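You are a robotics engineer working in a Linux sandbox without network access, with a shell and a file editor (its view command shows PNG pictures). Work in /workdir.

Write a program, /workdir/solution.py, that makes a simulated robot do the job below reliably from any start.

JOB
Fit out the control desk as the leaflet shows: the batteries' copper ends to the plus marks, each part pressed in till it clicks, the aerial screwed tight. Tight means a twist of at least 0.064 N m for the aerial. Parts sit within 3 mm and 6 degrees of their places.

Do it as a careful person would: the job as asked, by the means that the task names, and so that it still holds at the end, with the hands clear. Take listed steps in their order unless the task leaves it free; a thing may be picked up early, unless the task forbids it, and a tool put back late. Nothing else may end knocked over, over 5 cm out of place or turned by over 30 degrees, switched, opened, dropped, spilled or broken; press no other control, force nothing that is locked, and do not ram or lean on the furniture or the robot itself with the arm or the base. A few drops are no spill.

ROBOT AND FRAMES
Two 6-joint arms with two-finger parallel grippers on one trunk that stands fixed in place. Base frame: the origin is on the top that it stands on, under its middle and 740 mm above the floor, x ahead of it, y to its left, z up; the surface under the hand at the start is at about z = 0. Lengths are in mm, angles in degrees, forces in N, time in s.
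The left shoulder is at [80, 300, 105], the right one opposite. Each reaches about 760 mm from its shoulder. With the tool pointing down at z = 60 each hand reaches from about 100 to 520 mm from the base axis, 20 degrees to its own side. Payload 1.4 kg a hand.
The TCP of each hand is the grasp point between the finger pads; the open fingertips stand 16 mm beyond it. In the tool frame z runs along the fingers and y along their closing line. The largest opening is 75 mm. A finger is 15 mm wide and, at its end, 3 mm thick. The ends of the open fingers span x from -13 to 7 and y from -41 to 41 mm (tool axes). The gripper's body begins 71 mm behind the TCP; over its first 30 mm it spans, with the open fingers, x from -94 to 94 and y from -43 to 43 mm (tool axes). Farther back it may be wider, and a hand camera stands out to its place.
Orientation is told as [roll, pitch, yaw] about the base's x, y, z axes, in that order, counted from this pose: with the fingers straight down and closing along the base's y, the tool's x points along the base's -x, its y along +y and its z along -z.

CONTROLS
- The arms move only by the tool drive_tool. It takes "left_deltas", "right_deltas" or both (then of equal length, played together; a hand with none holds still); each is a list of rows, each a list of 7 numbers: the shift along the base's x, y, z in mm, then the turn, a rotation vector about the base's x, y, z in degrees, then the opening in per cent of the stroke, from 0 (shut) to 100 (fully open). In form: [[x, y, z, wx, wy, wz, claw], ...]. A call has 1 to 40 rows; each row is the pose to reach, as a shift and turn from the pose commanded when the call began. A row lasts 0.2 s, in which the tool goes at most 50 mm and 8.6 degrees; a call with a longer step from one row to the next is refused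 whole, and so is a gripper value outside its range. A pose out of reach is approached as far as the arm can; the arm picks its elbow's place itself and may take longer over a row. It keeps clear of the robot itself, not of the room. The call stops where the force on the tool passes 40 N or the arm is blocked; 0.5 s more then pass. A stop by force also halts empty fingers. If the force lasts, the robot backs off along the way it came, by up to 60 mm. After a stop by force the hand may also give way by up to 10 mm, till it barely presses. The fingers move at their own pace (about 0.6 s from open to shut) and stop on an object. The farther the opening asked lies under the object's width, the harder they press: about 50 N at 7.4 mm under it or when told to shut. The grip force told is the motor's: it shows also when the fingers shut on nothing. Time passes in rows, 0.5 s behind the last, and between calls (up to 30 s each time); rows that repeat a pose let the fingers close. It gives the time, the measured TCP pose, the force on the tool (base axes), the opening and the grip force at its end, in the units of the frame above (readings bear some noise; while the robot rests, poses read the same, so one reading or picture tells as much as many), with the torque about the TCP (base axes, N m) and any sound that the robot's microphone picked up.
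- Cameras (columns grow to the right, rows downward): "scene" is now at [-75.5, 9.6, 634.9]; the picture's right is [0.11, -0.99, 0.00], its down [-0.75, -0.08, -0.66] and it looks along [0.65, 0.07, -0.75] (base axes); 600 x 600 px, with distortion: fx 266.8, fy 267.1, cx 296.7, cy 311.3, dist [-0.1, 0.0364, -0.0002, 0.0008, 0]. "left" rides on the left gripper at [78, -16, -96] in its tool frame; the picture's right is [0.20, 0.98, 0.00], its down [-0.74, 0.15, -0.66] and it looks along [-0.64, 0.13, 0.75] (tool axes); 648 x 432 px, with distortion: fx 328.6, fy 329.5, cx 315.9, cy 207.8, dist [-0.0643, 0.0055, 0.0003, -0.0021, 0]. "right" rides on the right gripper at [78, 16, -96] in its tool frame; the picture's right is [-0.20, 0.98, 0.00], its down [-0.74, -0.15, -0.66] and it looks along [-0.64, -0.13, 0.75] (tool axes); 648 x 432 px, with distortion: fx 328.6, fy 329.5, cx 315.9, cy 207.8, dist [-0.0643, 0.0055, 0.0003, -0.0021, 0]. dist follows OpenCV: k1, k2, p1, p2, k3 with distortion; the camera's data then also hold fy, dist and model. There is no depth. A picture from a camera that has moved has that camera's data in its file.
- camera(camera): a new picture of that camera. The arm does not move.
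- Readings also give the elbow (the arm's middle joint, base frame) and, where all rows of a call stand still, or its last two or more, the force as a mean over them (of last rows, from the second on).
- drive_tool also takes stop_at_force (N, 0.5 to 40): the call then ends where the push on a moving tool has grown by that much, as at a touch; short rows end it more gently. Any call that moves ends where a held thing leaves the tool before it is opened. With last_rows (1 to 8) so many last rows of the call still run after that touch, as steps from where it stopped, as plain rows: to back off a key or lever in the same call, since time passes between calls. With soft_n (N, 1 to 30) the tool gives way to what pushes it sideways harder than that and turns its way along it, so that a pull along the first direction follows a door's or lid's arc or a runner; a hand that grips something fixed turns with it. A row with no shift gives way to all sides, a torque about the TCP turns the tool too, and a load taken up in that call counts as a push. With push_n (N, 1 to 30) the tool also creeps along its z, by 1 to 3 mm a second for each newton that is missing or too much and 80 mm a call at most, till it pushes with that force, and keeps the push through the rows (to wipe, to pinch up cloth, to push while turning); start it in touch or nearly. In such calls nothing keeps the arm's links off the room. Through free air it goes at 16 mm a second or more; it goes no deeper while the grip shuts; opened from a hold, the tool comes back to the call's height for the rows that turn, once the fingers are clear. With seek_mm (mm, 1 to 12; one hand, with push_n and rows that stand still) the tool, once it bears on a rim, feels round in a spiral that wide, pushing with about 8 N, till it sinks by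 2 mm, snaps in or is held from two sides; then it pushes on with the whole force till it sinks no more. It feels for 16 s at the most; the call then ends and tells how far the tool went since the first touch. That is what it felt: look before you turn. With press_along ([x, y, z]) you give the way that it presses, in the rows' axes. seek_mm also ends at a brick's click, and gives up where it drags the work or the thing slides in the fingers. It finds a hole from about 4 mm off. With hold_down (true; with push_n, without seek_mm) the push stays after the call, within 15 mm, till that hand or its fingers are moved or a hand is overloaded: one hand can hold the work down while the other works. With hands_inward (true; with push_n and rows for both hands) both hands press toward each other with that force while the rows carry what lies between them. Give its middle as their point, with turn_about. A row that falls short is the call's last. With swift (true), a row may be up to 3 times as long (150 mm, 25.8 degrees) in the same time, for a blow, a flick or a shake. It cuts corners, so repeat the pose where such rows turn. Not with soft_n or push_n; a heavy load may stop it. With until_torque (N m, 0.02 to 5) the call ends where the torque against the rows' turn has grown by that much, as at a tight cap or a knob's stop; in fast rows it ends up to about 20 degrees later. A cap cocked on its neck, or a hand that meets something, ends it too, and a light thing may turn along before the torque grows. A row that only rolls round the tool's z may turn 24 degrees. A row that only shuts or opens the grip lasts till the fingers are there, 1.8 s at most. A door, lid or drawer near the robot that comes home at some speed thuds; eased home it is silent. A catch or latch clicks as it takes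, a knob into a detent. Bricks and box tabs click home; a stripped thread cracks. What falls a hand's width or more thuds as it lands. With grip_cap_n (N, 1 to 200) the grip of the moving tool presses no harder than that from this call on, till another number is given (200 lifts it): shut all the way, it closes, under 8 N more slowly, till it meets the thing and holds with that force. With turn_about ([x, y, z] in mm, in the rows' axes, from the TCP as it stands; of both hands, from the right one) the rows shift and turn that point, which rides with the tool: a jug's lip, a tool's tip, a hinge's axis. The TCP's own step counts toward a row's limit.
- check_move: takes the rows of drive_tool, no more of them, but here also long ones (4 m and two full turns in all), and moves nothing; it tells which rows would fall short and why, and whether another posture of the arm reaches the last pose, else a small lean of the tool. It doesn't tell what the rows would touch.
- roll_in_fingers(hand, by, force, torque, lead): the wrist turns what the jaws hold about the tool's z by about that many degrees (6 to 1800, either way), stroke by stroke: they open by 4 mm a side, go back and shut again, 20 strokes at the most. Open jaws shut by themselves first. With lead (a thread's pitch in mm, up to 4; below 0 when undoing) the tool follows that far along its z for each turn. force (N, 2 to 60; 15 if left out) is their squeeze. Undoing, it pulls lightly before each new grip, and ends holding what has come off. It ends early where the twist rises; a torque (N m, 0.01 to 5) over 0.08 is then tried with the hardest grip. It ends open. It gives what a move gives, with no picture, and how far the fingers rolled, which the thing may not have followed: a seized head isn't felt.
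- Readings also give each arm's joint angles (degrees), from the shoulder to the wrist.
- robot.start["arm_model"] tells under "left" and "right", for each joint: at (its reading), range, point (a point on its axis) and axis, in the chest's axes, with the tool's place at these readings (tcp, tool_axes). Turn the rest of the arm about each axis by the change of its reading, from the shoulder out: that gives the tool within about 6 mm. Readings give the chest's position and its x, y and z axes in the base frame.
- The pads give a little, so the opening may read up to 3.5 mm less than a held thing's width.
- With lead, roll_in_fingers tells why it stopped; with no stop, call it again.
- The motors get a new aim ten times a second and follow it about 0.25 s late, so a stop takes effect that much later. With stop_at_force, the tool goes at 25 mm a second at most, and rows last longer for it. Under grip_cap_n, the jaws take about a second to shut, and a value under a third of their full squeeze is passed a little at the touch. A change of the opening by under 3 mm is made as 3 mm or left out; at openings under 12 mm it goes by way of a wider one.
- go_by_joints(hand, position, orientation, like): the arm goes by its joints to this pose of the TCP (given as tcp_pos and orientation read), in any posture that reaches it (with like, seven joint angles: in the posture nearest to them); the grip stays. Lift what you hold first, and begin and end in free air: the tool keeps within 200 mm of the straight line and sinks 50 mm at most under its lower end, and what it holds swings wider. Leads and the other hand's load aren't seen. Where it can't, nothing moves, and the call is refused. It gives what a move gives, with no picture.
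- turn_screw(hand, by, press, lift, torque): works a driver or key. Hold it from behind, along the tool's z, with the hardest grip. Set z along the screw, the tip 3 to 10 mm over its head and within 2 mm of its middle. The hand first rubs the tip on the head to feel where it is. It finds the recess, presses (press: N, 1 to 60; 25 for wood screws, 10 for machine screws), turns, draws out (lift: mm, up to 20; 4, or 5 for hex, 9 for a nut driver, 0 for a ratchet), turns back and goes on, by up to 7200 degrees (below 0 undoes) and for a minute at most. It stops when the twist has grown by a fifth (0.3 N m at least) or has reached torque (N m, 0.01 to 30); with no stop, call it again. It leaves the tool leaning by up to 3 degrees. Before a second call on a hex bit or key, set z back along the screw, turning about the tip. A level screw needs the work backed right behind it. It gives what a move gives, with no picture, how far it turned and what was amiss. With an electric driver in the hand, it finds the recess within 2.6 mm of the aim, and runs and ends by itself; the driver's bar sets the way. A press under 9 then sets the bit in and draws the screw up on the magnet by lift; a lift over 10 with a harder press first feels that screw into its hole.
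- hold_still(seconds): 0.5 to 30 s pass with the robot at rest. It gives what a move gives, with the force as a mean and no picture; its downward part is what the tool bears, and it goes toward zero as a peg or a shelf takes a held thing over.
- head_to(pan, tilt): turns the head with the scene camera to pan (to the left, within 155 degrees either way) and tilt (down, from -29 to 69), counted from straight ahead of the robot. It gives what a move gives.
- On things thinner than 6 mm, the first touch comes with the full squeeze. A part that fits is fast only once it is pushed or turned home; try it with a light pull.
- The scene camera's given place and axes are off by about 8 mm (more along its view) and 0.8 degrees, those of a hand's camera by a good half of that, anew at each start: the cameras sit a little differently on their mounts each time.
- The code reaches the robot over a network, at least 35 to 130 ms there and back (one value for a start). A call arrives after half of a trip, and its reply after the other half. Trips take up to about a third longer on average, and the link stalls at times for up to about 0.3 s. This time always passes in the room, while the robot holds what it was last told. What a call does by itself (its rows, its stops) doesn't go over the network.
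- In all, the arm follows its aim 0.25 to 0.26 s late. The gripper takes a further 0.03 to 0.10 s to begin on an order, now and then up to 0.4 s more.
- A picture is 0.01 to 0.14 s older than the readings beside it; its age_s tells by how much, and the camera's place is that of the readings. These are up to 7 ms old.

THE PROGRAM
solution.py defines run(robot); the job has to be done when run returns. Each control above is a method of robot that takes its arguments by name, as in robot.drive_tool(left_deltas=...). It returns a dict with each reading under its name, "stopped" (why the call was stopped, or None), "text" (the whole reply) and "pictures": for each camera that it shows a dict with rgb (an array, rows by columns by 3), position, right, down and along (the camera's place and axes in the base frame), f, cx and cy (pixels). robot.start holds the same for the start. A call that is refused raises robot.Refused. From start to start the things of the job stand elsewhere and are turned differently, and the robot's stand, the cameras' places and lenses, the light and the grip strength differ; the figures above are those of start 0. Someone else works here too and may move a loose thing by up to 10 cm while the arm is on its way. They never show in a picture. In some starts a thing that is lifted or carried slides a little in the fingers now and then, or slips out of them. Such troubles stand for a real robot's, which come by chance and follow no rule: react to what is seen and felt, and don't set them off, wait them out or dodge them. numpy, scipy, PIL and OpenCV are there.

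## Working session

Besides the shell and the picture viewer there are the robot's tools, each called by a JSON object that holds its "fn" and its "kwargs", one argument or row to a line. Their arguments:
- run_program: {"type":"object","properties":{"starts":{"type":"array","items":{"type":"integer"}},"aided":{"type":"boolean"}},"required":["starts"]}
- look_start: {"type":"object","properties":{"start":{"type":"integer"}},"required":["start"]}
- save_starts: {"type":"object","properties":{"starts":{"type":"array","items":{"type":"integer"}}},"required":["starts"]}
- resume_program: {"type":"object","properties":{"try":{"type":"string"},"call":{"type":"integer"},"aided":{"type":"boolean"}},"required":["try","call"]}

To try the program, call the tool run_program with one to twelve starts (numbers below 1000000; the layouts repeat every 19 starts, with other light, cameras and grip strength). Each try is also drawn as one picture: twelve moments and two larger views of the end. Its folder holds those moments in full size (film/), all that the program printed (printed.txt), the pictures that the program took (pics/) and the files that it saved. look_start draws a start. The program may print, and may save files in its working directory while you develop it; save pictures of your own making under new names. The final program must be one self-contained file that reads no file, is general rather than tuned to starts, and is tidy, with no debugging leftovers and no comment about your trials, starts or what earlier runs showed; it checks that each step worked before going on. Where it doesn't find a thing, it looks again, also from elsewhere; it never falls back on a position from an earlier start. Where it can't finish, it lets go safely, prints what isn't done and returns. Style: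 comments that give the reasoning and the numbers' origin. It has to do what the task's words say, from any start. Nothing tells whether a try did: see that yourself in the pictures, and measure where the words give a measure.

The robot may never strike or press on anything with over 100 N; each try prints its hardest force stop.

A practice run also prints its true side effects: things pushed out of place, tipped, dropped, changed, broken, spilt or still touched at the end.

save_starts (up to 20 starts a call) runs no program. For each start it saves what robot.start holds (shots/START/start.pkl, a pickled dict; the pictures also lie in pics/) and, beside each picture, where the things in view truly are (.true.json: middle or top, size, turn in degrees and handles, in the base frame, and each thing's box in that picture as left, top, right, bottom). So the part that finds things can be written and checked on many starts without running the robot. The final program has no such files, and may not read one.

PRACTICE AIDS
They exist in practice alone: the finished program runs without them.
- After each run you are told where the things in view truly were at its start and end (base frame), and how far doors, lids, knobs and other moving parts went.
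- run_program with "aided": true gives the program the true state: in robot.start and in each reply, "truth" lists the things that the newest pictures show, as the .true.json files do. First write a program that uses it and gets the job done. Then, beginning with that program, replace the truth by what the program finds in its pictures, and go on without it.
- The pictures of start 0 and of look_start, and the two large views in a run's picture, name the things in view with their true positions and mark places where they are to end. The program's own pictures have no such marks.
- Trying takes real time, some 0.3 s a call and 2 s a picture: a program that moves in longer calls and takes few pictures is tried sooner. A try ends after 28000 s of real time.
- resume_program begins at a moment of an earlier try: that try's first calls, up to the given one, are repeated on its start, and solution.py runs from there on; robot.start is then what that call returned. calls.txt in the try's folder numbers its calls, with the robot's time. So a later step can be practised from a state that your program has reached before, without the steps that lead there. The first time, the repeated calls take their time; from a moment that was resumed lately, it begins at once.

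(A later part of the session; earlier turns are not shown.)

```bash
cd /workdir; ls -R runs/003_start12; cat runs/003_start12/calls.txt | cut -c1-250; grep -v -e '^right' -e '^chest' -e '^head' runs/003_start12/printed.txt | head -120
```

```text
runs/003_start12:
calls.txt
film
film.png
log.pkl
pics
printed.txt
solution.py

runs/003_start12/film:
00_0s.png
01_0s.png
02_2s.png
03_2s.png
04_2s.png
05_7s.png
06_7s.png
07_14s.png
08_14s.png
09_14s.png
10_15s.png
11_15s.png

runs/003_start12/pics:
000_left.json
000_left.png
000_right.json
000_right.png
000_scene.json
000_scene.png
002_scene.json
002_scene.png
005_left.json
005_left.png
007_left.json
007_left.png
009_left.json
009_left.png
012_left.json
012_left.png
014_left.json
014_left.png
016_left.json
016_left.png
018_left.json
018_left.png
021_left.json
021_left.png
023_left.json
023_left.png
1 1.5 s head_to
2 1.6 s camera
3 2.6 s drive_tool
4 3.4 s drive_tool
5 3.5 s camera
6 4.5 s drive_tool
7 4.6 s camera
8 5.8 s drive_tool
9 5.9 s camera
10 7.3 s drive_tool
11 7.4 s camera
12 9.2 s drive_tool
13 9.3 s camera
14 10.5 s drive_tool
15 10.6 s camera
16 12.0 s drive_tool
17 12.1 s camera
18 13.7 s drive_tool
19 13.8 s camera
20 14.7 s drive_tool
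21 14.7 s camera
['Refused', 'start']
>> head_to {'pan': 3, 'tilt': 35} pics [] 1.55
time: 1.5
left_tcp_pos: [398.3, 295.7, 110.1]
left_orientation: [-0.4, 0.8, 0.0]
left_wrist_force: [0.6, 0.3, 0.5]
left_moment: [0.01, 0.0, 0.01]
left_gripper_width: 75.0
left_grip_force: 0.0
left_joint angles: [0.5, 25.5, 0.0, 76.7, 78.6, 89.5, 0.4]
left_elbow: [193.9, 299.1, 343.0]
>> camera {'camera': 'scene'} pics ['scene'] 1.85
taken
>> drive_tool {'left_deltas': (5, [0.0, 0.0, 100.0, 0.0, 0.0, 0.0, 100.0])} pics [] 1.14
time: 2.6
left_tcp_pos: [403.0, 296.1, 149.9]
left_orientation: [-0.5, -1.1, 0.0]
left_wrist_force: [-1.5, -0.4, -1.1]
left_moment: [0.01, -0.1, 0.02]
left_gripper_width: 75.0
left_grip_force: 0.1
left_joint angles: [0.4, 25.8, 0.0, 67.0, 86.1, 89.5, 0.4]
left_elbow: [195.1, 299.0, 342.9]
left hand out of reach, approached as far as the arm can: row 2 (row 2: joint 4 at its end (1 is at the shoulder); short by 10.0 mm and 0.0 degrees)
left joints allow a turn about the tool's z of: [120.0, -120.0]
>> drive_tool {'left_deltas': (24, [-20.0, -146.0, 30.0, 0.0, 155.0, 0.0, 100.0])} pics [] 1.37
time: 3.4
left_tcp_pos: [403.0, 294.7, 148.9]
left_orientation: [-0.5, -1.0, -0.2]
left_wrist_force: [2.9, 0.7, 2.0]
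left_moment: [-0.01, -0.05, -0.03]
left_gripper_width: 75.0
left_grip_force: 0.1
left_joint angles: [0.6, 25.8, 0.0, 67.2, 86.0, 89.5, 0.5]
left_elbow: [195.1, 299.0, 342.9]
left hand out of reach, approached as far as the arm can: row 1 (row 1: joint 4 at its end (1 is at the shoulder); short by 7.0 mm and 7.0 degrees)
left joints allow a turn about the tool's z of: [120.0, -120.0]
>> camera {'camera': 'left'} pics ['left'] 1.2
taken
>> drive_tool {'left_deltas': (4, [60.0, -20.0, 0.0, 0.0, -5.0, 0.0, 100.0])} pics [] 1.28
time: 4.5
left_tcp_pos: [432.0, 287.2, 148.1]
left_orientation: [-0.6, -3.9, -0.1]
left_wrist_force: [-2.3, -0.1, -2.1]
left_moment: [-0.02, -0.12, -0.03]
left_gripper_width: 75.0
left_grip_force: 0.1
left_joint angles: [1.6, 30.5, 0.0, 59.8, 85.7, 89.5, 1.5]
left_elbow: [213.9, 296.0, 332.1]
left hand out of reach, approached as far as the arm can: row 2 (row 2: joint 4 at its end (1 is at the shoulder); short by 11.0 mm and 1.0 degrees)
left joints allow a turn about the tool's z of: [120.0, -120.0]
>> camera {'camera': 'left'} pics ['left'] 1.21
taken
>> drive_tool {'left_deltas': (6, [0.0, -130.0, 0.0, 0.0, 0.0, 0.0, 100.0])} pics [] 1.45
time: 5.8
left_tcp_pos: [433.3, 214.4, 146.3]
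left_orientation: [-1.4, -4.6, -0.2]
left_wrist_force: [0.8, -0.2, -0.1]
left_moment: [-0.04, -0.14, -0.03]
left_gripper_width: 75.0
left_grip_force: 0.1
left_joint angles: [11.4, 32.3, 0.0, 57.3, 85.6, 89.5, 11.2]
left_elbow: [218.2, 268.0, 327.9]
left hand out of reach, approached as far as the arm can: row 3 (row 3: joint 4 at its end (1 is at the shoulder); short by 9.0 mm and 0.0 degrees)
left joints allow a turn about the tool's z of: [130.0, -110.0]
>> camera {'camera': 'left'} pics ['left'] 1.37
taken
>> drive_tool {'left_deltas': (4, [0.0, 0.0, -70.0, 0.0, 0.0, 0.0, 100.0])} pics [] 1.89
time: 7.3
left_tcp_pos: [424.9, 215.5, 73.5]
left_orientation: [-0.9, -1.7, -0.2]
left_wrist_force: [2.8, 0.7, 0.2]
left_moment: [-0.03, 0.03, -0.01]
left_gripper_width: 75.0
left_grip_force: 0.0
left_joint angles: [11.5, 31.5, 0.0, 75.7, 71.0, 89.5, 11.3]
left_elbow: [214.9, 268.1, 329.9]
left joints allow a turn about the tool's z of: [130.0, -110.0]
>> camera {'camera': 'left'} pics ['left'] 1.65
taken
>> drive_tool {'left_deltas': (6, [0.0, 130.0, 0.0, 0.0, 0.0, 0.0, 100.0])} pics [] 2.85
time: 9.2
left_tcp_pos: [425.7, 347.3, 75.2]
left_orientation: [-0.2, -2.6, -0.1]
left_wrist_force: [-1.7, -0.5, -0.7]
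left_moment: [0.0, -0.01, 0.01]
left_gripper_width: 75.0
left_grip_force: 0.0
left_joint angles: [-6.8, 29.5, 0.0, 78.3, 69.6, 89.5, -6.8]
left_elbow: [209.0, 318.0, 335.1]
left joints allow a turn about the tool's z of: [110.0, -130.0]
>> camera {'camera': 'left'} pics ['left'] 1.21
taken
>> drive_tool {'left_deltas': (9, [-110.0, -90.0, 0.0, 0.0, 55.0, 0.0, 100.0])} pics [] 1.95
time: 10.5
left_tcp_pos: [398.5, 317.7, 72.7]
left_orientation: [-0.7, 12.7, -0.1]
left_wrist_force: [1.9, 0.6, -0.2]
left_moment: [0.0, -0.13, -0.05]
left_gripper_width: 75.0
left_grip_force: 0.0
left_joint angles: [-2.7, 38.1, 0.0, 69.1, 85.5, 90.0, -2.7]
left_elbow: [243.1, 309.0, 313.0]
left hand out of reach, approached as far as the arm can: row 3 (row 3: joint 4 at its end (1 is at the shoulder); short by 7.0 mm and 3.0 degrees)
left joints allow a turn about the tool's z of: [120.0, -120.0]
>> camera {'camera': 'left'} pics ['left'] 1.3
taken
>> drive_tool {'left_deltas': (4, [30.0, 0.0, -70.0, 0.0, 0.0, 0.0, 100.0])} pics [] 2.48
time: 12.0
left_tcp_pos: [417.8, 318.1, 20.2]
left_orientation: [-0.8, 14.3, -0.1]
left_wrist_force: [-2.3, 0.7, 4.4]
left_moment: [-0.26, -0.03, 0.05]
left_gripper_width: 74.9
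left_grip_force: 0.0
left_joint angles: [-2.6, 46.7, 0.0, 67.1, 80.5, 89.9, -2.6]
left_elbow: [272.0, 310.1, 286.0]
left joints allow a turn about the tool's z of: [120.0, -120.0]
the left forearm leant on something, up to 13 N
>> camera {'camera': 'left'} pics ['left'] 1.43
```

View /workdir/runs/003_start12/film.png

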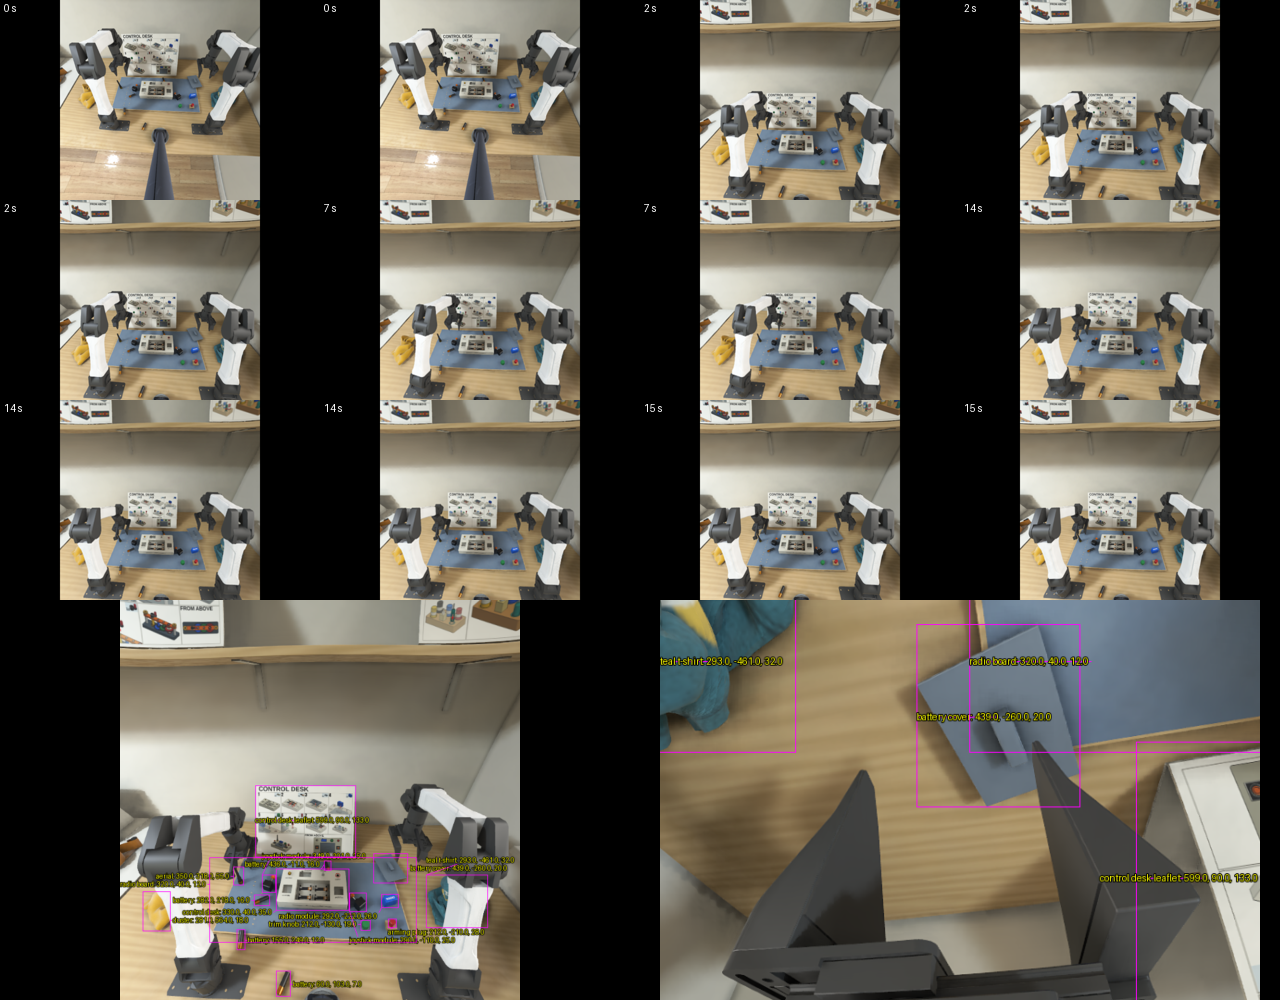

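```bash
cd /workdir; cat > dev/kin0.py <<'EOF'
import numpy as np,pickle
from scipy.spatial.transform import Rotation as Rot
np.set_printoptions(precision=2,suppress=True,linewidth=200)
R0=np.diag([-1.,1,-1])
def ori2R(o): return Rot.from_euler('xyz',o,degrees=True).as_matrix()@R0
def fk(m,q,pts=False):
    R=np.eye(3);t=np.zeros(3);P=[];A=[]
    for i in range(7):
        a=np.array(m['axis'][i]);p=np.array(m['point'][i])
        P.append(R@p+t);A.append(R@a)
        if not a.any(): continue
        Ri=Rot.from_rotvec(a/np.linalg.norm(a)*(q[i]-m['at'][i]),degrees=True).as_matrix()
        t=t+R@(p-Ri@p);R=R@Ri
    out=(R@np.array(m['tcp'])+t+[0,0,105],R@np.array(m['tool_axes']).T)
    return out+(np.array(P)+[0,0,105],np.array(A)) if pts else out
if __name__=='__main__':
  for st in (0,12):
    s=pickle.load(open(f'shots/{st}/start.pkl','rb'))
    for h in('left','right'):
        p,R,P,A=fk(s['arm_model'][h],[0,0,0,90,0,90,0],True)
        print(h,p,R,P,A,sep='\n')
  log=pickle.load(open('runs/003_start12/log.pkl','rb'))
  for n,k,r in log:
    if 'left_tcp_pos' in r:
        p,R=fk(s['arm_model']['left'],r['left_joint angles'])
        print(p-r['left_tcp_pos'],Rot.from_matrix(R@ori2R(r['left_orientation']).T).as_rotvec(degrees=True))
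  print(log[-2][2].keys()); print(log[-1][2].keys()); print(log[-1][2]['truth'])
EOF
python3 dev/kin0.py
```

```text
left
[565.34 299.98 385.06]
[[ 0. -0.  1.]
 [-0.  1.  0.]
 [-1. -0.  0.]]
[[ 60.   300.    64.1 ]
 [ 80.   299.95 105.  ]
 [ 80.   299.95 105.  ]
 [ 79.97 299.98 368.98]
 [325.   299.93 429.01]
 [399.04 300.01 468.49]
 [434.31 300.01 429.  ]]
[[ 0.  0. -1.]
 [-0.  1.  0.]
 [ 0.  0.  0.]
 [-0.  1.  0.]
 [-0.  1.  0.]
 [ 0. -0.  1.]
 [-1. -0. -0.]]
right
[ 565.25 -300.02  385.16]
[[ 0.  0.  1.]
 [-0.  1. -0.]
 [-1. -0.  0.]]
[[  60.   -300.     64.1 ]
 [  80.   -299.94  105.  ]
 [  80.   -299.94  105.  ]
 [  79.98 -299.98  368.99]
 [ 324.93 -299.98  429.04]
 [ 398.89 -300.05  468.55]
 [ 434.18 -299.99  429.08]]
[[ 0.  0.  1.]
 [ 0.  1.  0.]
 [ 0.  0.  0.]
 [ 0.  1. -0.]
 [ 0.  1. -0.]
 [ 0. -0. -1.]
 [ 1. -0.  0.]]
left
[565.33 299.91 385.13]
[[-0.  0.  1.]
 [ 0.  1. -0.]
 [-1. -0. -0.]]
[[ 60.   300.    64.1 ]
 [ 80.   299.94 105.  ]
 [ 80.   299.94 105.  ]
 [ 79.99 299.96 369.08]
 [324.94 299.97 429.06]
 [398.97 299.94 468.57]
 [434.26 299.92 429.09]]
[[ 0.  0. -1.]
 [ 0.  1.  0.]
 [ 0.  0.  0.]
 [ 0.  1. -0.]
 [ 0.  1. -0.]
 [-0. -0.  1.]
 [-1.  0.  0.]]
right
[ 565.28 -299.93  385.03]
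[[ 0. -0.  1.]
 [ 0.  1.  0.]
 [-1.  0. -0.]]
[[  60.   -300.     64.1 ]
 [  80.   -299.93  105.  ]
 [  80.   -299.93  105.  ]
 [  80.01 -300.    369.08]
 [ 324.99 -299.92  428.98]
 [ 398.92 -299.96  468.46]
 [ 434.25 -300.01  429.01]]
[[ 0.  0.  1.]
 [-0.  1.  0.]
 [ 0.  0.  0.]
 [-0.  1. -0.]
 [-0.  1.  0.]
 [ 0. -0. -1.]
 [ 1.  0. -0.]]
[ 0.17 -0.49  0.38] [-0.1  0.  -0.1]
[ 0.19 -0.33 -0.37] [-0.01  0.   -0.  ]
[-0.08 -0.21 -0.16] [-0.01  0.    0.1 ]
[ 0.03 -0.28  0.3 ] [-0.01 -0.08  0.  ]
[-0.04  0.07  0.55] [-0.03 -0.01  0.03]
[-0.23 -0.04 -0.  ] [0.06 0.03 0.  ]
[ 0.2   0.03 -0.28] [ 0.01 -0.04  0.09]
[0.05 0.26 0.13] [ 0.09 -0.01  0.01]
[ 0.37 -0.21 -0.15] [ 0.03 -0.02  0.01]
[ 0.06 -0.26 -0.24] [-0.02  0.07 -0.01]
[ 0.07 -0.13  0.08] [0.05 0.02 0.01]
dict_keys(['stopped', 'text', 'time', 'left_tcp_pos', 'left_orientation', 'left_wrist_force', 'left_moment', 'left_gripper_width', 'left_grip_force', 'left_joint angles', 'left_elbow', 'right_tcp_pos', 'right_orientation', 'right_wrist_force', 'right_moment', 'right_gripper_width', 'right_grip_force', 'right_joint angles', 'right_elbow', "left joints allow a turn about the tool's z of", 'chest position', 'chest axes', 'head pan, tilt', 'stops so far', 'stopped in row 2 (left hand)', 'truth', 'pictures'])
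dict_keys(['stopped', 'text', 'taken', 'truth', 'pictures'])
[{'name': 'control desk', 'centre': [330.0, 40.0, 35.0], 'size': [234.0, 134.0, 52.0], 'yaw': -90.0, 'tilt': 0, 'foot_top_z': [9.0, 61.0]}, {'name': 'battery', 'centre': [155.0, 249.0, 12.0], 'size': [50.0, 14.0, 14.0], 'yaw': -172.0, 'tilt': 14, 'foot_top_z': [-1.0, 26.0]}, {'name': 'battery', 'centre': [60.0, 103.0, 7.0], 'size': [50.0, 14.0, 14.0], 'yaw': 160.0, 'tilt': 0, 'foot_top_z': [0.0, 14.0]}, {'name': 'battery', 'centre': [282.0, 218.0, 16.0], 'size': [50.0, 14.0, 14.0], 'yaw': 121.0, 'tilt': 11, 'foot_top_z': [8.0, 25.0]}, {'name': 'battery', 'centre': [436.0, -11.0, 16.0], 'size': [50.0, 14.0, 14.0], 'yaw': -162.0, 'tilt': 12, 'foot_top_z': [8.0, 25.0]}, {'name': 'battery cover', 'centre': [439.0, -260.0, 20.0], 'size': [124.0, 84.0, 22.0], 'yaw': 15.0, 'tilt': 0, 'foot_top_z': [9.0, 31.0]}, {'name': 'radio module', 'centre': [292.0, -222.0, 26.0], 'size': [43.0, 26.0, 34.0], 'yaw': -75.0, 'tilt': 0, 'foot_top_z': [9.0, 43.0]}, {'name': 'trim knob', 'centre': [212.0, -130.0, 19.0], 'size': [26.0, 26.0, 19.0], 'yaw': -90.0, 'tilt': 0, 'foot_top_z': [9.0, 28.0]}, {'name': 'arming plug', 'centre': [212.0, -210.0, 28.0], 'size': [18.0, 18.0, 36.0], 'yaw': -90.0, 'tilt': 0, 'foot_top_z': [10.0, 46.0]}, {'name': 'joystick module', 'centre': [349.0, 201.0, 25.0], 'size': [31.0, 31.0, 56.0], 'yaw': -16.0, 'tilt': 90, 'foot_top_z': [9.0, 40.0]}, {'name': 'joystick module', 'centre': [290.0, -110.0, 25.0], 'size': [31.0, 31.0, 56.0], 'yaw': 37.0, 'tilt': 90, 'foot_top_z': [9.0, 40.0]}, {'name': 'aerial', 'centre': [350.0, 318.0, 55.0], 'size': [18.0, 18.0, 92.0], 'yaw': -90.0, 'tilt': 0, 'foot_top_z': [9.0, 101.0]}, {'name': 'teal t-shirt', 'centre': [293.0, -461.0, 32.0], 'corners': [[192.0, -410.0, 4.0], [340.0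, -578.0, 8.0], [392.0, -505.0, 2.0], [222.0, -361.0, 4.0]], 'top_z': 111.0, 'own_corners': [[214.0, -465.0, 1.0], [286.0, -457.0, 1.0], [342.0, -559.0, 1.0], [238.0, -384.0, 1.0]], 'lies_open': 0.21, 'neck': [377.0, -483.0, 5.0]}, {'name': 'duster', 'centre': [281.0, 564.0, 18.0], 'corners': [[165.0, 523.0, 1.0], [372.0, 529.0, 10.0], [375.0, 616.0, 5.0], [243.0, 650.0, 1.0]], 'top_z': 66.0, 'own_corners': [[375.0, 616.0, 5.0], [372.0, 529.0, 10.0], [190.0, 557.0, 1.0], [243.0, 650.0, 1.0]], 'lies_open': 0.25}, {'name': 'control desk leaflet', 'centre': [599.0, 90.0, 133.0], 'size': [420.0, 193.0, 265.0], 'yaw': -90.0, 'tilt': 0, 'foot_top_z': [0.0, 265.0]}, {'name': 'radio board', 'centre': [320.0, 40.0, 12.0], 'size': [620.0, 300.0, 23.0], 'yaw': -90.0, 'tilt': 0, 'foot_top_z': [0.0, 23.0]}]
```

```bash
cd /workdir; cat > dev/base0.py <<'EOF'
import numpy as np, pickle, time, cv2
from scipy.spatial.transform import Rotation as Rot
np.set_printoptions(precision=1,suppress=True,linewidth=200)
R0=np.diag([-1.,1,-1])
def ori2R(o): return Rot.from_euler('xyz',o,degrees=True).as_matrix()@R0
def R2ori(R): return Rot.from_matrix(R@R0).as_euler('xyz',degrees=True)
def rv(v): return Rot.from_rotvec(v,degrees=True).as_matrix()
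def lg(R): return Rot.from_matrix(R).as_rotvec(degrees=True)
def Rx(a): return rv([a,0,0])
def Ry(a): return rv([0,a,0])
def Rz(a): return rv([0,0,a])
RH=np.array([[0,0,1.],[0,1,0],[-1,0,0]])
BASE={'left':np.array([60.,300,0]),'right':np.array([60.,-300,0])}
LO=np.array([-148,-88,2,-88,-88,-118.]);HI=np.array([148,118,175,88,88,118.])
def fk(h,q):
    A=Rz(q[0]); S=BASE[h]+A@[20,0,105]
    A=A@Ry(q[1]); E=S+A@[0,0,264]
    A=A@Ry(q[2]-90); P=E+A@[245,0,60]
    A=A@Ry(q[3]); W=P+A@[74,0,0]
    R=A@Rz(q[4])@Rx(q[5])@RH
    return W+R@[44,0,166.3],R
def ik(h,p,R):
    W=p-R@[44,0,166.3]-BASE[h]
    q1=np.degrees(np.arctan2(W[1],W[0])); Rl=Rz(-q1)@R@RH.T
    z=Rl[:,0]; yaw=np.degrees(np.arcsin(z[1])); pit=np.degrees(np.arctan2(-z[2],z[0]))
    M=(Ry(pit)@Rz(yaw)).T@Rl; roll=np.degrees(np.arctan2(M[2,1],M[1,1]))
    r=np.hypot(W[0],W[1])-74*np.cos(np.radians(pit))-20; zz=W[2]+74*np.sin(np.radians(pit))-105
    L1=264;L2=np.hypot(245,60);d=np.hypot(r,zz)
    c=(L1*L1+d*d-L2*L2)/(2*L1*d)
    if abs(c)>1: return None
    q2=90-np.degrees(np.arctan2(zz,r)+np.arccos(c))
    e=np.array([r-264*np.sin(np.radians(q2)),zz-264*np.cos(np.radians(q2))])
    fa=np.degrees(np.arctan2(60,245)-np.arctan2(e[1],e[0]))
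    return np.array([q1,q2,fa-q2+90,pit-fa,yaw,roll])
def ok(q,m=2): return q is not None and (q>LO+m).all() and (q<HI-m).all()
def rq(h,j):
    s=-1 if h=='left' else 1
    return np.array([s*j[0],j[1],j[3],j[4],-s*(j[5]-90),s*j[6]])
CAM={'left':np.array([78,-16,-96.]),'right':np.array([78,16,-96.])}
def tool(yaw,tilt=0,side=0): return Rz(yaw)@Ry(-tilt)@Rx(side)@R0
class X:
    def __init__(s,robot,verbose=True):
        s.r=robot; s.last=robot.start; s.log=[('start',{},robot.start)]; s.verbose=verbose
        s.cmd={h:s.meas(h) for h in BASE}
        s.claw={'left':100,'right':100}
    def meas(s,h): return np.array(s.last[h+'_tcp_pos']),ori2R(s.last[h+'_orientation'])
    def call(s,name,**k):
        t=time.time()
        r=getattr(s.r,name)(**k)
        if 'time' in r: s.last=r
        s.log.append((name,k,r))
        print('>>',len(s.log)-1,name,{a:(b if 'deltas' not in a else (len(b),np.round(b[-1],1).tolist())) for a,b in k.items()},round(time.time()-t,2))
        h=k.get('hand') or ('left' if 'left_deltas' in k else 'right')
        if name!='camera':
            print('   ',r['time'],*[r[h+'_'+a] for a in('tcp_pos','orientation','wrist_force','moment','gripper_width','grip_force')])
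            for l in r['text'].split('\n'):
                if not l.startswith(('left_','right_','time','chest','head','left joints','right joints')): print('    !',l)
        return r
    def rows(s,h,poses,**k):
        p0,Ra=s.cmd[h]
        rows=[[float(x) for x in [*(p-p0),*lg(R@Ra.T),s.claw[h]]] for p,R in poses]
        r=s.call('drive_tool',**{h+'_deltas':rows},**k)
        s.cmd[h]=poses[-1]
        if r['stopped'] or 'out of reach' in r['text']: s.cmd[h]=s.meas(h)
        return r
    def go(s,h,p,R,claw=None,step=35,joint=False,hold=1,**k):
        p=np.array(p,float)
        p0,Ra=s.cmd[h]
        if claw is not None: s.claw[h]=claw
        d=p-p0; w=lg(R@Ra.T)
        n=int(max(1,np.ceil(np.linalg.norm(d)/step),np.ceil(np.linalg.norm(w)/7)))
        if joint:
            qa,qb=ik(h,p0,Ra),ik(h,p,R)
            assert ok(qb),qb
            while True:
                poses=[fk(h,qa+(qb-qa)*i/n) for i in range(n+1)]
                if all(np.linalg.norm(a[0]-b[0])<step+5 and np.linalg.norm(lg(a[1]@b[1].T))<8 for a,b in zip(poses,poses[1:])): break
                n+=1
            poses=poses[1:]
        else: poses=[(p0+d*(i+1)/n,rv(w*(i+1)/n)@Ra) for i in range(n)]
        for a in poses:
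            q=ik(h,*a)
            if not ok(q,0): print('    my ik: out',q)
        poses+=[poses[-1]]*hold
        while len(poses)>40:
            s.rows(h,poses[:30],**k); poses=poses[30:]
        return s.rows(h,poses,**k)
    def pic(s,c): return s.call('camera',camera=c)['pictures'][c]
    def save(s): pickle.dump(s.log,open('log.pkl','wb'))
EOF
cat > dev/t1.py <<'EOF'
from base0 import *
log=pickle.load(open('../runs/003_start12/log.pkl','rb'))
for n,k,r in log:
    if 'left_tcp_pos' in r:
      for h in BASE:
        q=rq(h,r[h+'_joint angles']);p,R=fk(h,q)
        print(h,p-r[h+'_tcp_pos'],lg(R@ori2R(r[h+'_orientation']).T),ik(h,p,R)-q)
for p,R in [([420,200,230],tool(0,40)),([420,60,230],tool(0,40)),([420,60,160],tool(0,40)),([420,200,160],tool(0,40)),([400,100,250],tool(0,35)),([360,40,130],tool(0,0)),([330,40,120],tool(0,0)),([330,40,120],tool(-45,0))]:
    print(p,ik('left',np.array(p),R))
EOF
cd dev; python3 t1.py
```

```text
left [ 0.1 -0.4  0.4] [-0.1  0.  -0.1] [-0. -0.  0.  0.  0. -0.]
right [-0.4  0.1 -0.3] [ 0.1  0.1 -0. ] [ 0.  0. -0.  0.  0.  0.]
left [ 0.1 -0.3 -0.3] [-0.  0. -0.] [-0. -0.  0.  0.  0. -0.]
right [-0.4  0.1 -0.3] [ 0.1  0.1 -0. ] [ 0.  0. -0.  0.  0.  0.]
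left [-0.1 -0.1 -0.1] [-0.   0.   0.1] [ 0. -0.  0. -0.  0.  0.]
right [-0.4  0.1 -0.3] [ 0.1  0.1 -0. ] [ 0.  0. -0.  0.  0.  0.]
left [-0.  -0.2  0.3] [-0.  -0.1  0. ] [ 0.  0. -0.  0. -0.  0.]
right [-0.4  0.1 -0.3] [ 0.1  0.1 -0. ] [ 0.  0. -0.  0.  0.  0.]
left [-0.1  0.1  0.6] [-0. -0.  0.] [ 0.  0. -0.  0.  0.  0.]
right [-0.4  0.2 -0.3] [ 0.1  0.1 -0. ] [ 0.  0. -0.  0.  0.  0.]
left [-0.3  0.   0. ] [0.1 0.  0. ] [-0. -0.  0. -0.  0. -0.]
right [-0.4  0.1 -0.3] [ 0.1  0.1 -0. ] [ 0.  0. -0.  0.  0.  0.]
left [ 0.1  0.1 -0.3] [ 0.  -0.   0.1] [ 0. -0.  0.  0.  0.  0.]
right [-0.4  0.1 -0.3] [ 0.1  0.1 -0. ] [ 0.  0. -0.  0.  0.  0.]
left [0.  0.3 0.2] [ 0.1 -0.   0. ] [-0. -0.  0. -0. -0. -0.]
right [-0.4  0.2 -0.3] [ 0.1  0.1 -0. ] [ 0.  0. -0.  0.  0.  0.]
left [ 0.3 -0.1 -0.1] [ 0. -0.  0.] [-0.  0. -0.  0. -0. -0.]
right [-0.4  0.1 -0.3] [ 0.1  0.1 -0. ] [ 0.  0. -0.  0.  0.  0.]
left [ 0.  -0.2 -0.3] [-0.   0.1 -0. ] [-0.  0.  0.  0.  0. -0.]
right [-0.4  0.1 -0.3] [ 0.1  0.1 -0. ] [ 0.  0. -0.  0.  0.  0.]
left [ 0.  -0.1  0. ] [0.1 0.  0. ] [ 0. -0.  0. -0. -0.  0.]
right [-0.4  0.  -0.3] [ 0.1  0.1 -0. ] [ 0.  0. -0.  0.  0.  0.]
[420, 200, 230] [-19.2  -0.7  87.2  55.1  12.2 -15. ]
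[420, 60, 230] [-39.9  17.3  65.3  64.6  24.4 -32.7]
[420, 60, 160] [-39.9  13.6  86.4  47.2  24.4 -32.7]
[420, 200, 160] [-19.2  -3.1 105.7  39.   12.2 -15. ]
[400, 100, 250] [-35.5  13.8  62.9  73.5  19.4 -30.3]
[360, 40, 130] [-37.1  39.   50.9  90.1   0.  -37.1]
[330, 40, 120] [-39.6  31.3  65.7  83.    0.  -39.6]
[330, 40, 120] [-44.   34.5  60.7  84.8   0.    1. ]
```

```bash
cd /workdir; cat dev/base0.py > solution.py; cat >> solution.py <<'EOF'
def run(robot):
    x=X(robot)
    def v(h,p,R,**k):
        x.go(h,p,R,joint=True,**k); x.pic(h)
    x.go('left',[380,296,220],tool(0,25),joint=True)
    v('left',[430,100,250],tool(0,25))
    v('left',[490,220,220],tool(0,25))
    v('left',[490,120,220],tool(0,25))
    v('left',[490,20,220],tool(0,25))
    v('left',[460,20,150],tool(0,22))
    v('left',[460,120,150],tool(0,22))
    v('left',[460,220,150],tool(0,22))
    v('left',[380,60,150],tool(0,15))
    v('left',[340,40,130],tool(0,0))
    v('left',[340,70,85],tool(0,0))
    v('left',[340,10,85],tool(0,0))
    v('left',[340,120,85],tool(0,0))
    v('left',[350,40,90],tool(0,-12))
    v('left',[330,40,90],tool(-90,0))
    v('left',[330,40,90],tool(-130,0))
    v('left',[330,40,110],tool(-90,0))
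    v('left',[330,40,110],tool(40,0))
    v('left',[330,40,110],tool(0,0),claw=0)
    v('left',[349,201,70],tool(0,0),claw=100)
    v('left',[281,217,50],tool(0,0),claw=100)
    x.go('left',[300,250,150],tool(0,10),joint=True)
    v('left',[340,318,125],tool(0,10))
    x.go('left',[300,296,220],tool(0,25),joint=True)
    v('right',[290,-220,80],tool(0,0))
    v('right',[290,-110,80],tool(0,0))
    v('right',[212,-130,60],tool(0,0))
    v('right',[212,-210,75],tool(0,0))
    v('right',[439,-260,75],tool(0,0))
    x.go('right',[380,-200,130],tool(0,0),joint=True)
    v('right',[350,-40,85],tool(0,0))
    v('right',[350,-40,85],tool(90,0))
    v('right',[350,-40,85],tool(90,0),claw=0)
    x.save()
EOF
```

```text
(no output)
```

{"fn": "run_program", "kwargs": {
  "starts": [12],
  "aided": true
}}

```text
start 12: the program crashed; ended at 2 s after 1 calls; force stops 0; side effects: none; picture: runs/004_start12/film.png
truly, at the start (base frame, mm): control desk middle [330.0, 40.0, 35.0], turned -90.0 degrees; battery middle [155.0, 249.0, 12.0], turned -172.0 degrees; battery middle [60.0, 103.0, 7.0], turned 160.0 degrees; battery middle [281.0, 217.0, 16.0], turned 121.0 degrees; battery middle [436.0, -12.0, 16.0], turned -162.0 degrees; battery cover middle [439.0, -260.0, 20.0], turned 15.0 degrees; radio module middle [292.0, -221.0, 26.0], turned -75.0 degrees; trim knob middle [212.0, -130.0, 19.0], turned -90.0 degrees; arming plug middle [212.0, -210.0, 28.0], turned -90.0 degrees; joystick module middle [349.0, 201.0, 25.0], turned -16.0 degrees; joystick module middle [290.0, -110.0, 25.0], turned 37.0 degrees; aerial middle [350.0, 318.0, 55.0], turned -90.0 degrees; teal t-shirt middle [293.0, -461.0, 32.0], its own corners (two of the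 hem, then the upper outer ends) [[214.0, -465.0, 1.0], [286.0, -457.0, 1.0], [342.0, -559.0, 1.0], [238.0, -384.0, 1.0]], the middle of its top edge [377.0, -483.0, 5.0], 21% lying open; control desk leaflet middle [592.0, 96.0, 133.0], turned -88.0 degrees; radio board middle [320.0, 40.0, 12.0], turned -90.0 degrees; duster middle [281.0, 564.0, 18.0], its own corners [[375.0, 616.0, 5.0], [372.0, 529.0, 10.0], [190.0, 557.0, 1.0], [243.0, 650.0, 1.0]], 25% lying open
truly, at the end (base frame, mm): control desk middle [330.0, 40.0, 35.0], turned -90.0 degrees; battery middle [155.0, 249.0, 12.0], turned -172.0 degrees; battery middle [60.0, 103.0, 7.0], turned 160.0 degrees; battery middle [281.0, 217.0, 16.0], turned 121.0 degrees; battery middle [436.0, -12.0, 16.0], turned -162.0 degrees; battery cover middle [439.0, -260.0, 20.0], turned 15.0 degrees; radio module middle [292.0, -221.0, 26.0], turned -75.0 degrees; trim knob middle [212.0, -130.0, 19.0], turned -90.0 degrees; arming plug middle [212.0, -210.0, 28.0], turned -90.0 degrees; joystick module middle [349.0, 201.0, 25.0], turned -16.0 degrees; joystick module middle [290.0, -110.0, 25.0], turned 37.0 degrees; aerial middle [350.0, 318.0, 55.0], turned -90.0 degrees; teal t-shirt middle [293.0, -461.0, 32.0], its own corners (two of the hem, then the upper outer ends) [[214.0, -465.0, 1.0], [286.0, -457.0, 1.0], [342.0, -559.0, 1.0], [238.0, -384.0, 1.0]], the middle of its top edge [377.0, -483.0, 5.0], 21% lying open; control desk leaflet middle [592.0, 96.0, 133.0], turned -88.0 degrees; radio board middle [320.0, 40.0, 12.0], turned -90.0 degrees; duster middle [281.0, 564.0, 18.0], its own corners [[375.0, 616.0, 5.0], [372.0, 529.0, 10.0], [190.0, 557.0, 1.0], [243.0, 650.0, 1.0]], 25% lying open
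>> 1 drive_tool {'left_deltas': (5, [-18.3, 0.1, 109.9, 0.4, -25.9, 0.1, 100.0])} 2.12
    1.8 [378.9, 295.6, 217.2] [-0.2, -24.9, 0.0] [4.6, 0.4, 3.2] [0.05, 0.09, -0.04] 75.0 0.0
Traceback (most recent call last):
  File "solution.py", line 95, in run
    v('left',[430,100,250],tool(0,25))
    ~^^^^^^^^^^^^^^^^^^^^^^^^^^^^^^^^^
  File "solution.py", line 93, in v
    x.go(h,p,R,joint=True,**k); x.pic(h)
    ~~~~^^^^^^^^^^^^^^^^^^^^^^
  File "solution.py", line 74, in go
    assert ok(qb),qb
           ~~^^^^
AssertionError: None
```

```bash
cd /workdir; cat > dev/t1.py <<'EOF'
from base0 import *
for p in [[430,100,250],[490,220,220],[490,120,220],[490,20,220],[460,20,150],[460,120,150],[380,60,150]]:
  for t in (15,25,35,45,60):
    print(p,t,ik('left',np.array(p),tool(0,t)))
EOF
cd dev; python3 t1.py
```

```text
[430, 100, 250] 15 None
[430, 100, 250] 25 None
[430, 100, 250] 35 [-32.8  20.3  54.4  74.8  18.1 -27.8]
[430, 100, 250] 45 [-35.2   9.8  72.9  58.1  24.1 -26.5]
[430, 100, 250] 60 [-38.9  -1.9  95.   33.4  32.9 -22. ]
[490, 220, 220] 15 None
[490, 220, 220] 25 [-11.3  31.7  41.8  81.9   4.8 -10.3]
[490, 220, 220] 35 [-12.2  17.7  66.1  61.8   7.  -10. ]
[490, 220, 220] 45 [-13.1   7.6  83.6  44.6   9.2  -9.4]
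[490, 220, 220] 60 [-14.6  -3.8 105.1  19.5  12.6  -7.4]
[490, 120, 220] 15 None
[490, 120, 220] 25 None
[490, 120, 220] 35 [-25.9  27.9  51.   68.8  14.5 -21.7]
[490, 120, 220] 45 [-27.7  16.6  72.   49.9  19.2 -20.3]
[490, 120, 220] 60 [-30.3   5.1  95.4  23.3  25.9 -16.3]
[490, 20, 220] 15 None
[490, 20, 220] 25 None
[490, 20, 220] 35 None
[490, 20, 220] 45 [-39.2  34.   45.5  62.7  26.5 -30. ]
[490, 20, 220] 60 [-42.3  19.4  76.9  31.7  35.6 -24.4]
[460, 20, 150] 15 None
[460, 20, 150] 25 [-37.1  44.2  37.6  77.8  14.8 -34.5]
[460, 20, 150] 35 [-39.4  31.5  61.7  58.4  21.4 -34. ]
[460, 20, 150] 45 [-41.8  23.2  78.2  41.9  28.1 -32.3]
[460, 20, 150] 60 [-45.2  15.1  98.2  16.   37.9 -26.7]
[460, 120, 150] 15 [-24.3  37.7  47.6  81.    6.1 -23.5]
[460, 120, 150] 25 [-26.   25.6  68.   63.7  10.7 -23.8]
[460, 120, 150] 35 [-27.9  16.4  83.7  48.1  15.5 -23.4]
[460, 120, 150] 45 [-29.9   8.9  97.4  32.8  20.6 -22.1]
[460, 120, 150] 60 [-32.9   0.9 115.6   8.   28.1 -17.9]
[380, 60, 150] 15 [-36.9  26.4  65.2  76.3   8.9 -36. ]
[380, 60, 150] 25 [-39.6  17.9  78.4  63.9  15.6 -36.9]
[380, 60, 150] 35 [-42.6  10.6  90.3  51.9  22.9 -37. ]
[380, 60, 150] 45 [-45.8   4.4 101.3  39.3  30.5 -36. ]
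[380, 60, 150] 60 [-50.5  -2.5 117.1  17.5  41.9 -31.2]
```

```bash
cd /workdir; cat > dev/mock.py <<'EOF'
import sys,pickle,runpy,os
import numpy as np
class M:
    def __init__(s): s.start=pickle.load(open('/workdir/shots/12/start.pkl','rb'))
    def __getattr__(s,n): return lambda **k: dict(s.start,text='')
os.chdir('/tmp'); runpy.run_path('/workdir/solution.py')['run'](M())
EOF
cat dev/base0.py > solution.py; cat >> solution.py <<'EOF'
def run(robot):
    x=X(robot)
    def v(h,p,R,**k):
        x.go(h,p,R,joint=True,**k); x.pic(h)
    x.go('left',[380,296,220],tool(0,25),joint=True)
    v('left',[430,100,250],tool(0,40))
    v('left',[520,220,235],tool(0,45))
    v('left',[520,120,235],tool(0,45))
    v('left',[520,20,235],tool(0,55))
    v('left',[490,20,160],tool(0,40))
    v('left',[490,120,160],tool(0,35))
    v('left',[490,220,160],tool(0,35))
    v('left',[380,60,150],tool(0,15))
    v('left',[340,40,130],tool(0,0))
    v('left',[340,70,85],tool(0,0))
    v('left',[340,10,85],tool(0,0))
    v('left',[340,120,85],tool(0,0))
    v('left',[330,60,90],tool(0,-8))
    v('left',[330,40,90],tool(-90,0))
    v('left',[330,40,90],tool(-130,0))
    v('left',[330,40,110],tool(-90,0))
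    v('left',[330,40,110],tool(40,0))
    v('left',[330,40,110],tool(0,0),claw=0)
    v('left',[349,201,110],tool(0,0),claw=100)
    v('left',[349,201,70],tool(0,0),claw=100)
    v('left',[281,217,60],tool(0,0),claw=100)
    x.go('left',[300,230,150],tool(0,10),joint=True)
    v('left',[340,318,135],tool(0,10))
    x.go('left',[300,296,220],tool(0,25),joint=True)
    v('right',[290,-220,80],tool(0,0))
    v('right',[290,-110,80],tool(0,0))
    v('right',[212,-130,60],tool(0,0))
    v('right',[212,-210,75],tool(0,0))
    v('right',[430,-260,75],tool(0,0))
    x.go('right',[380,-200,130],tool(0,0),joint=True)
    v('right',[350,-40,85],tool(0,0))
    v('right',[350,-40,85],tool(90,0))
    v('right',[350,-40,85],tool(90,0),claw=0)
    x.save()
EOF
python3 dev/mock.py | grep -A3 -e ik -e Error
```

```text
Traceback (most recent call last):
  File "/workdir/dev/mock.py", line 6, in <module>
    os.chdir('/tmp'); runpy.run_path('/workdir/solution.py')['run'](M())
                      ~~~~~~~~~~~~~~~~~~~~~~~~~~~~~~~~~~~~~~~~~~~~~^^^^^
  File "/workdir/solution.py", line 103, in run
    v('left',[340,40,130],tool(0,0))
    ~^^^^^^^^^^^^^^^^^^^^^^^^^^^^^^^
  File "/workdir/solution.py", line 93, in v
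    x.go(h,p,R,joint=True,**k); x.pic(h)
    ~~~~^^^^^^^^^^^^^^^^^^^^^^
  File "/workdir/solution.py", line 74, in go
    assert ok(qb),qb
           ~~^^^^
AssertionError: [-38.7  34.   59.2  86.8   0.  -38.7]
```

```bash
cd /workdir; sed -i 's/assert ok(qb),qb/assert ok(qb,0),qb/' dev/base0.py solution.py; sed -i 's/\[340,40,130\],tool(0,0)/[340,40,130],tool(0,4)/; s/\[330,40,110\],tool(40,0)/[330,40,110],tool(30,0)/; s/\[380,-200,130\],tool(0,0)/[380,-200,130],tool(0,5)/' solution.py; python3 dev/mock.py | grep -A3 -e ik -e Error
```

```text
(no output)
```

{"fn": "run_program", "kwargs": {
  "starts": [12],
  "aided": true
}}

```text
start 12: the program ran to its end; ended at 62 s after 64 calls; force stops 0; side effects: none; picture: runs/005_start12/film.png
truly, at the start (base frame, mm): control desk middle [330.0, 40.0, 35.0], turned -90.0 degrees; battery middle [155.0, 249.0, 12.0], turned -172.0 degrees; battery middle [60.0, 103.0, 7.0], turned 160.0 degrees; battery middle [281.0, 217.0, 16.0], turned 121.0 degrees; battery middle [436.0, -12.0, 16.0], turned -162.0 degrees; battery cover middle [439.0, -260.0, 20.0], turned 15.0 degrees; radio module middle [292.0, -221.0, 26.0], turned -75.0 degrees; trim knob middle [212.0, -130.0, 19.0], turned -90.0 degrees; arming plug middle [212.0, -210.0, 28.0], turned -90.0 degrees; joystick module middle [349.0, 201.0, 25.0], turned -16.0 degrees; joystick module middle [290.0, -110.0, 25.0], turned 37.0 degrees; aerial middle [350.0, 318.0, 55.0], turned -90.0 degrees; teal t-shirt middle [293.0, -461.0, 32.0], its own corners (two of the hem, then the upper outer ends) [[214.0, -465.0, 1.0], [286.0, -457.0, 1.0], [342.0, -559.0, 1.0], [238.0, -384.0, 1.0]], the middle of its top edge [377.0,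 -483.0, 5.0], 21% lying open; control desk leaflet middle [592.0, 96.0, 133.0], turned -88.0 degrees; radio board middle [320.0, 40.0, 12.0], turned -90.0 degrees; duster middle [281.0, 564.0, 18.0], its own corners [[375.0, 616.0, 5.0], [372.0, 529.0, 10.0], [190.0, 557.0, 1.0], [243.0, 650.0, 1.0]], 25% lying open
truly, at the end (base frame, mm): control desk middle [330.0, 40.0, 35.0], turned -90.0 degrees; battery middle [155.0, 249.0, 12.0], turned -172.0 degrees; battery middle [60.0, 103.0, 7.0], turned 160.0 degrees; battery middle [281.0, 217.0, 16.0], turned 121.0 degrees; battery middle [436.0, -12.0, 16.0], turned -162.0 degrees; battery cover middle [439.0, -260.0, 20.0], turned 15.0 degrees; radio module middle [292.0, -221.0, 26.0], turned -75.0 degrees; trim knob middle [212.0, -130.0, 19.0], turned -90.0 degrees; arming plug middle [212.0, -210.0, 28.0], turned -90.0 degrees; joystick module middle [349.0, 201.0, 25.0], turned -16.0 degrees; joystick module middle [290.0, -110.0, 25.0], turned 37.0 degrees; aerial middle [350.0, 318.0, 55.0], turned -90.0 degrees; radio board middle [320.0, 40.0, 12.0], turned -90.0 degrees; control desk leaflet middle [592.0, 96.0, 133.0], turned -88.0 degrees; duster middle [281.0, 564.0, 18.0], its own corners [[375.0, 616.0, 5.0], [372.0, 529.0, 10.0], [190.0, 557.0, 1.0], [243.0, 650.0, 1.0]], 25% lying open; teal t-shirt middle [293.0, -461.0, 32.0], its own corners (two of the hem, then the upper outer ends) [[214.0, -465.0, 1.0], [286.0, -457.0, 1.0], [342.0, -559.0, 1.0], [238.0, -384.0, 1.0]], the middle of its top edge [377.0, -483.0, 5.0], 21% lying open
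as': (4, [19.0, 13.0, 90.0, 0.0, -10.0, -0.0, 100.0])} 2.11
    42.4 [299.5, 229.9, 147.8] [-0.3, -9.8, -0.1] [-0.3, -1.1, -0.9] [-0.06, -0.04, 0.02] 75.0 0.1
>> 45 drive_tool {'left_deltas': (4, [40.0, 88.0, -15.0, -0.0, 0.0, -0.0, 100.0])} 1.85
    43.8 [337.6, 319.0, 135.5] [0.3, -9.9, -0.1] [-0.7, -0.2, -1.3] [0.0, 0.0, 0.02] 75.0 0.1
>> 46 camera {'camera': 'left'} 1.34
>> 47 drive_tool {'left_deltas': (4, [-40.0, -22.0, 85.0, 0.0, -15.0, 0.0, 100.0])} 1.81
    45.3 [300.4, 296.0, 217.9] [-0.2, -24.6, -0.1] [-0.1, -0.1, -0.7] [-0.01, 0.02, -0.01] 75.0 0.1
>> 48 drive_tool {'right_deltas': (5, [-108.3, 76.5, -39.5, -0.3, -1.9, 0.1, 100.0])} 3.1
    46.9 [288.9, -219.1, 80.4] [0.0, 0.4, 0.2] [1.8, 0.5, 0.3] [0.02, 0.04, 0.0] 75.0 0.1
>> 49 camera {'camera': 'right'} 1.4
>> 50 drive_tool {'right_deltas': (5, [-0.0, 110.0, 0.0, 0.0, -0.0, -0.0, 100.0])} 1.83
    48.5 [289.7, -108.8, 80.9] [0.4, 0.1, 0.2] [-0.4, -1.3, -0.6] [0.05, -0.01, 0.0] 75.0 0.0
>> 51 camera {'camera': 'right'} 1.36
>> 52 drive_tool {'right_deltas': (4, [-78.0, -20.0, -20.0, 0.0, -0.0, -0.0, 100.0])} 1.7
    50.0 [211.5, -129.0, 60.7] [0.0, 0.6, 0.2] [0.8, 0.2, -0.3] [-0.01, 0.04, 0.04] 75.0 0.0
>> 53 camera {'camera': 'right'} 1.27
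>> 54 drive_tool {'right_deltas': (4, [-0.0, -80.0, 15.0, -0.0, 0.0, 0.0, 100.0])} 1.88
    51.5 [212.8, -207.0, 73.5] [0.4, -0.2, 0.0] [0.7, 0.0, 0.9] [0.02, -0.02, 0.0] 75.0 0.0
>> 55 camera {'camera': 'right'} 1.98
>> 56 drive_tool {'right_deltas': (8, [218.0, -50.0, 0.0, 0.0, 0.0, 0.0, 100.0])} 2.97
    53.8 [429.9, -259.3, 75.3] [0.1, -0.4, 0.0] [-2.2, 0.0, -0.8] [-0.01, -0.01, -0.02] 75.0 0.0
>> 57 camera {'camera': 'right'} 1.29
>> 58 drive_tool {'right_deltas': (4, [-50.0, 60.0, 55.0, 0.0, -5.0, -0.0, 100.0])} 1.92
    55.3 [383.4, -198.2, 129.4] [0.4, -5.1, 0.4] [1.6, 0.2, 0.2] [0.06, -0.01, 0.03] 75.0 0.1
>> 59 drive_tool {'right_deltas': (6, [-30.0, 160.0, -45.0, -0.0, 5.0, 0.0, 100.0])} 2.54
    57.1 [349.3, -39.8, 86.9] [0.1, -0.2, 0.1] [-3.6, -3.4, -1.9] [0.04, -0.02, 0.01] 75.0 0.0
>> 60 camera {'camera': 'right'} 1.94
>> 61 drive_tool {'right_deltas': (14, [0.0, -0.0, 0.0, 0.0, 0.0, 90.0, 100.0])} 3.65
    60.6 [350.3, -39.9, 84.4] [0.0, 0.0, 89.7] [1.7, 2.2, 1.2] [0.01, 0.03, -0.04] 75.0 0.1
>> 62 camera {'camera': 'right'} 1.36
>> 63 drive_tool {'right_deltas': (2, [0.0, 0.0, 0.0, -0.0, -0.0, -0.0, 0.0])} 1.35
    62.1 [350.1, -40.2, 84.0] [0.2, 0.0, 89.8] [0.6, 1.1, -0.4] [0.0, -0.01, 0.02] 0.0 44.1
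>> 64 camera {'camera': 'right'} 1.2
```

```bash
cd /workdir; ls runs/005_start12/pics/*.png | xargs -n1 basename | tr '\n' ' '; cat > dev/mont.py <<'EOF'
import sys,cv2,numpy as np,glob,os
# mont.py out cols scale rot files...
out,cols,sc,rot=sys.argv[1],int(sys.argv[2]),float(sys.argv[3]),int(sys.argv[4])
ims=[]
for f in sys.argv[5:]:
    im=cv2.imread(f)
    if rot and im.shape[0]!=im.shape[1]: im=im[::-1,::-1].copy()
    if im.shape[0]==im.shape[1]: im=cv2.resize(im,(648,648))[150:582]
    im=cv2.resize(im,None,fx=sc,fy=sc,interpolation=cv2.INTER_CUBIC if sc>1 else cv2.INTER_AREA)
    cv2.putText(im,os.path.basename(f)[:-4],(4,16),0,0.55,(0,255,255),2); ims.append(im)
while len(ims)%cols: ims.append(ims[0]*0)
cv2.imwrite(out,np.vstack([np.hstack(ims[i:i+cols]) for i in range(0,len(ims),cols)]))
EOF
python3 dev/mont.py v/a.png 3 1 1 $(ls runs/005_start12/pics/*.png | sed -n 4,12p)
```

```text
000_left.png 000_right.png 000_scene.png 003_left.png 006_left.png 008_left.png 010_left.png 012_left.png 015_left.png 017_left.png 019_left.png 021_left.png 024_left.png 026_left.png 028_left.png 031_left.png 033_left.png 036_left.png 038_left.png 041_left.png 043_left.png 045_left.png 048_left.png 050_left.png 053_left.png 057_right.png 059_right.png 061_right.png 064_right.png 066_right.png 070_right.png 072_right.png 074_right.png 
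```

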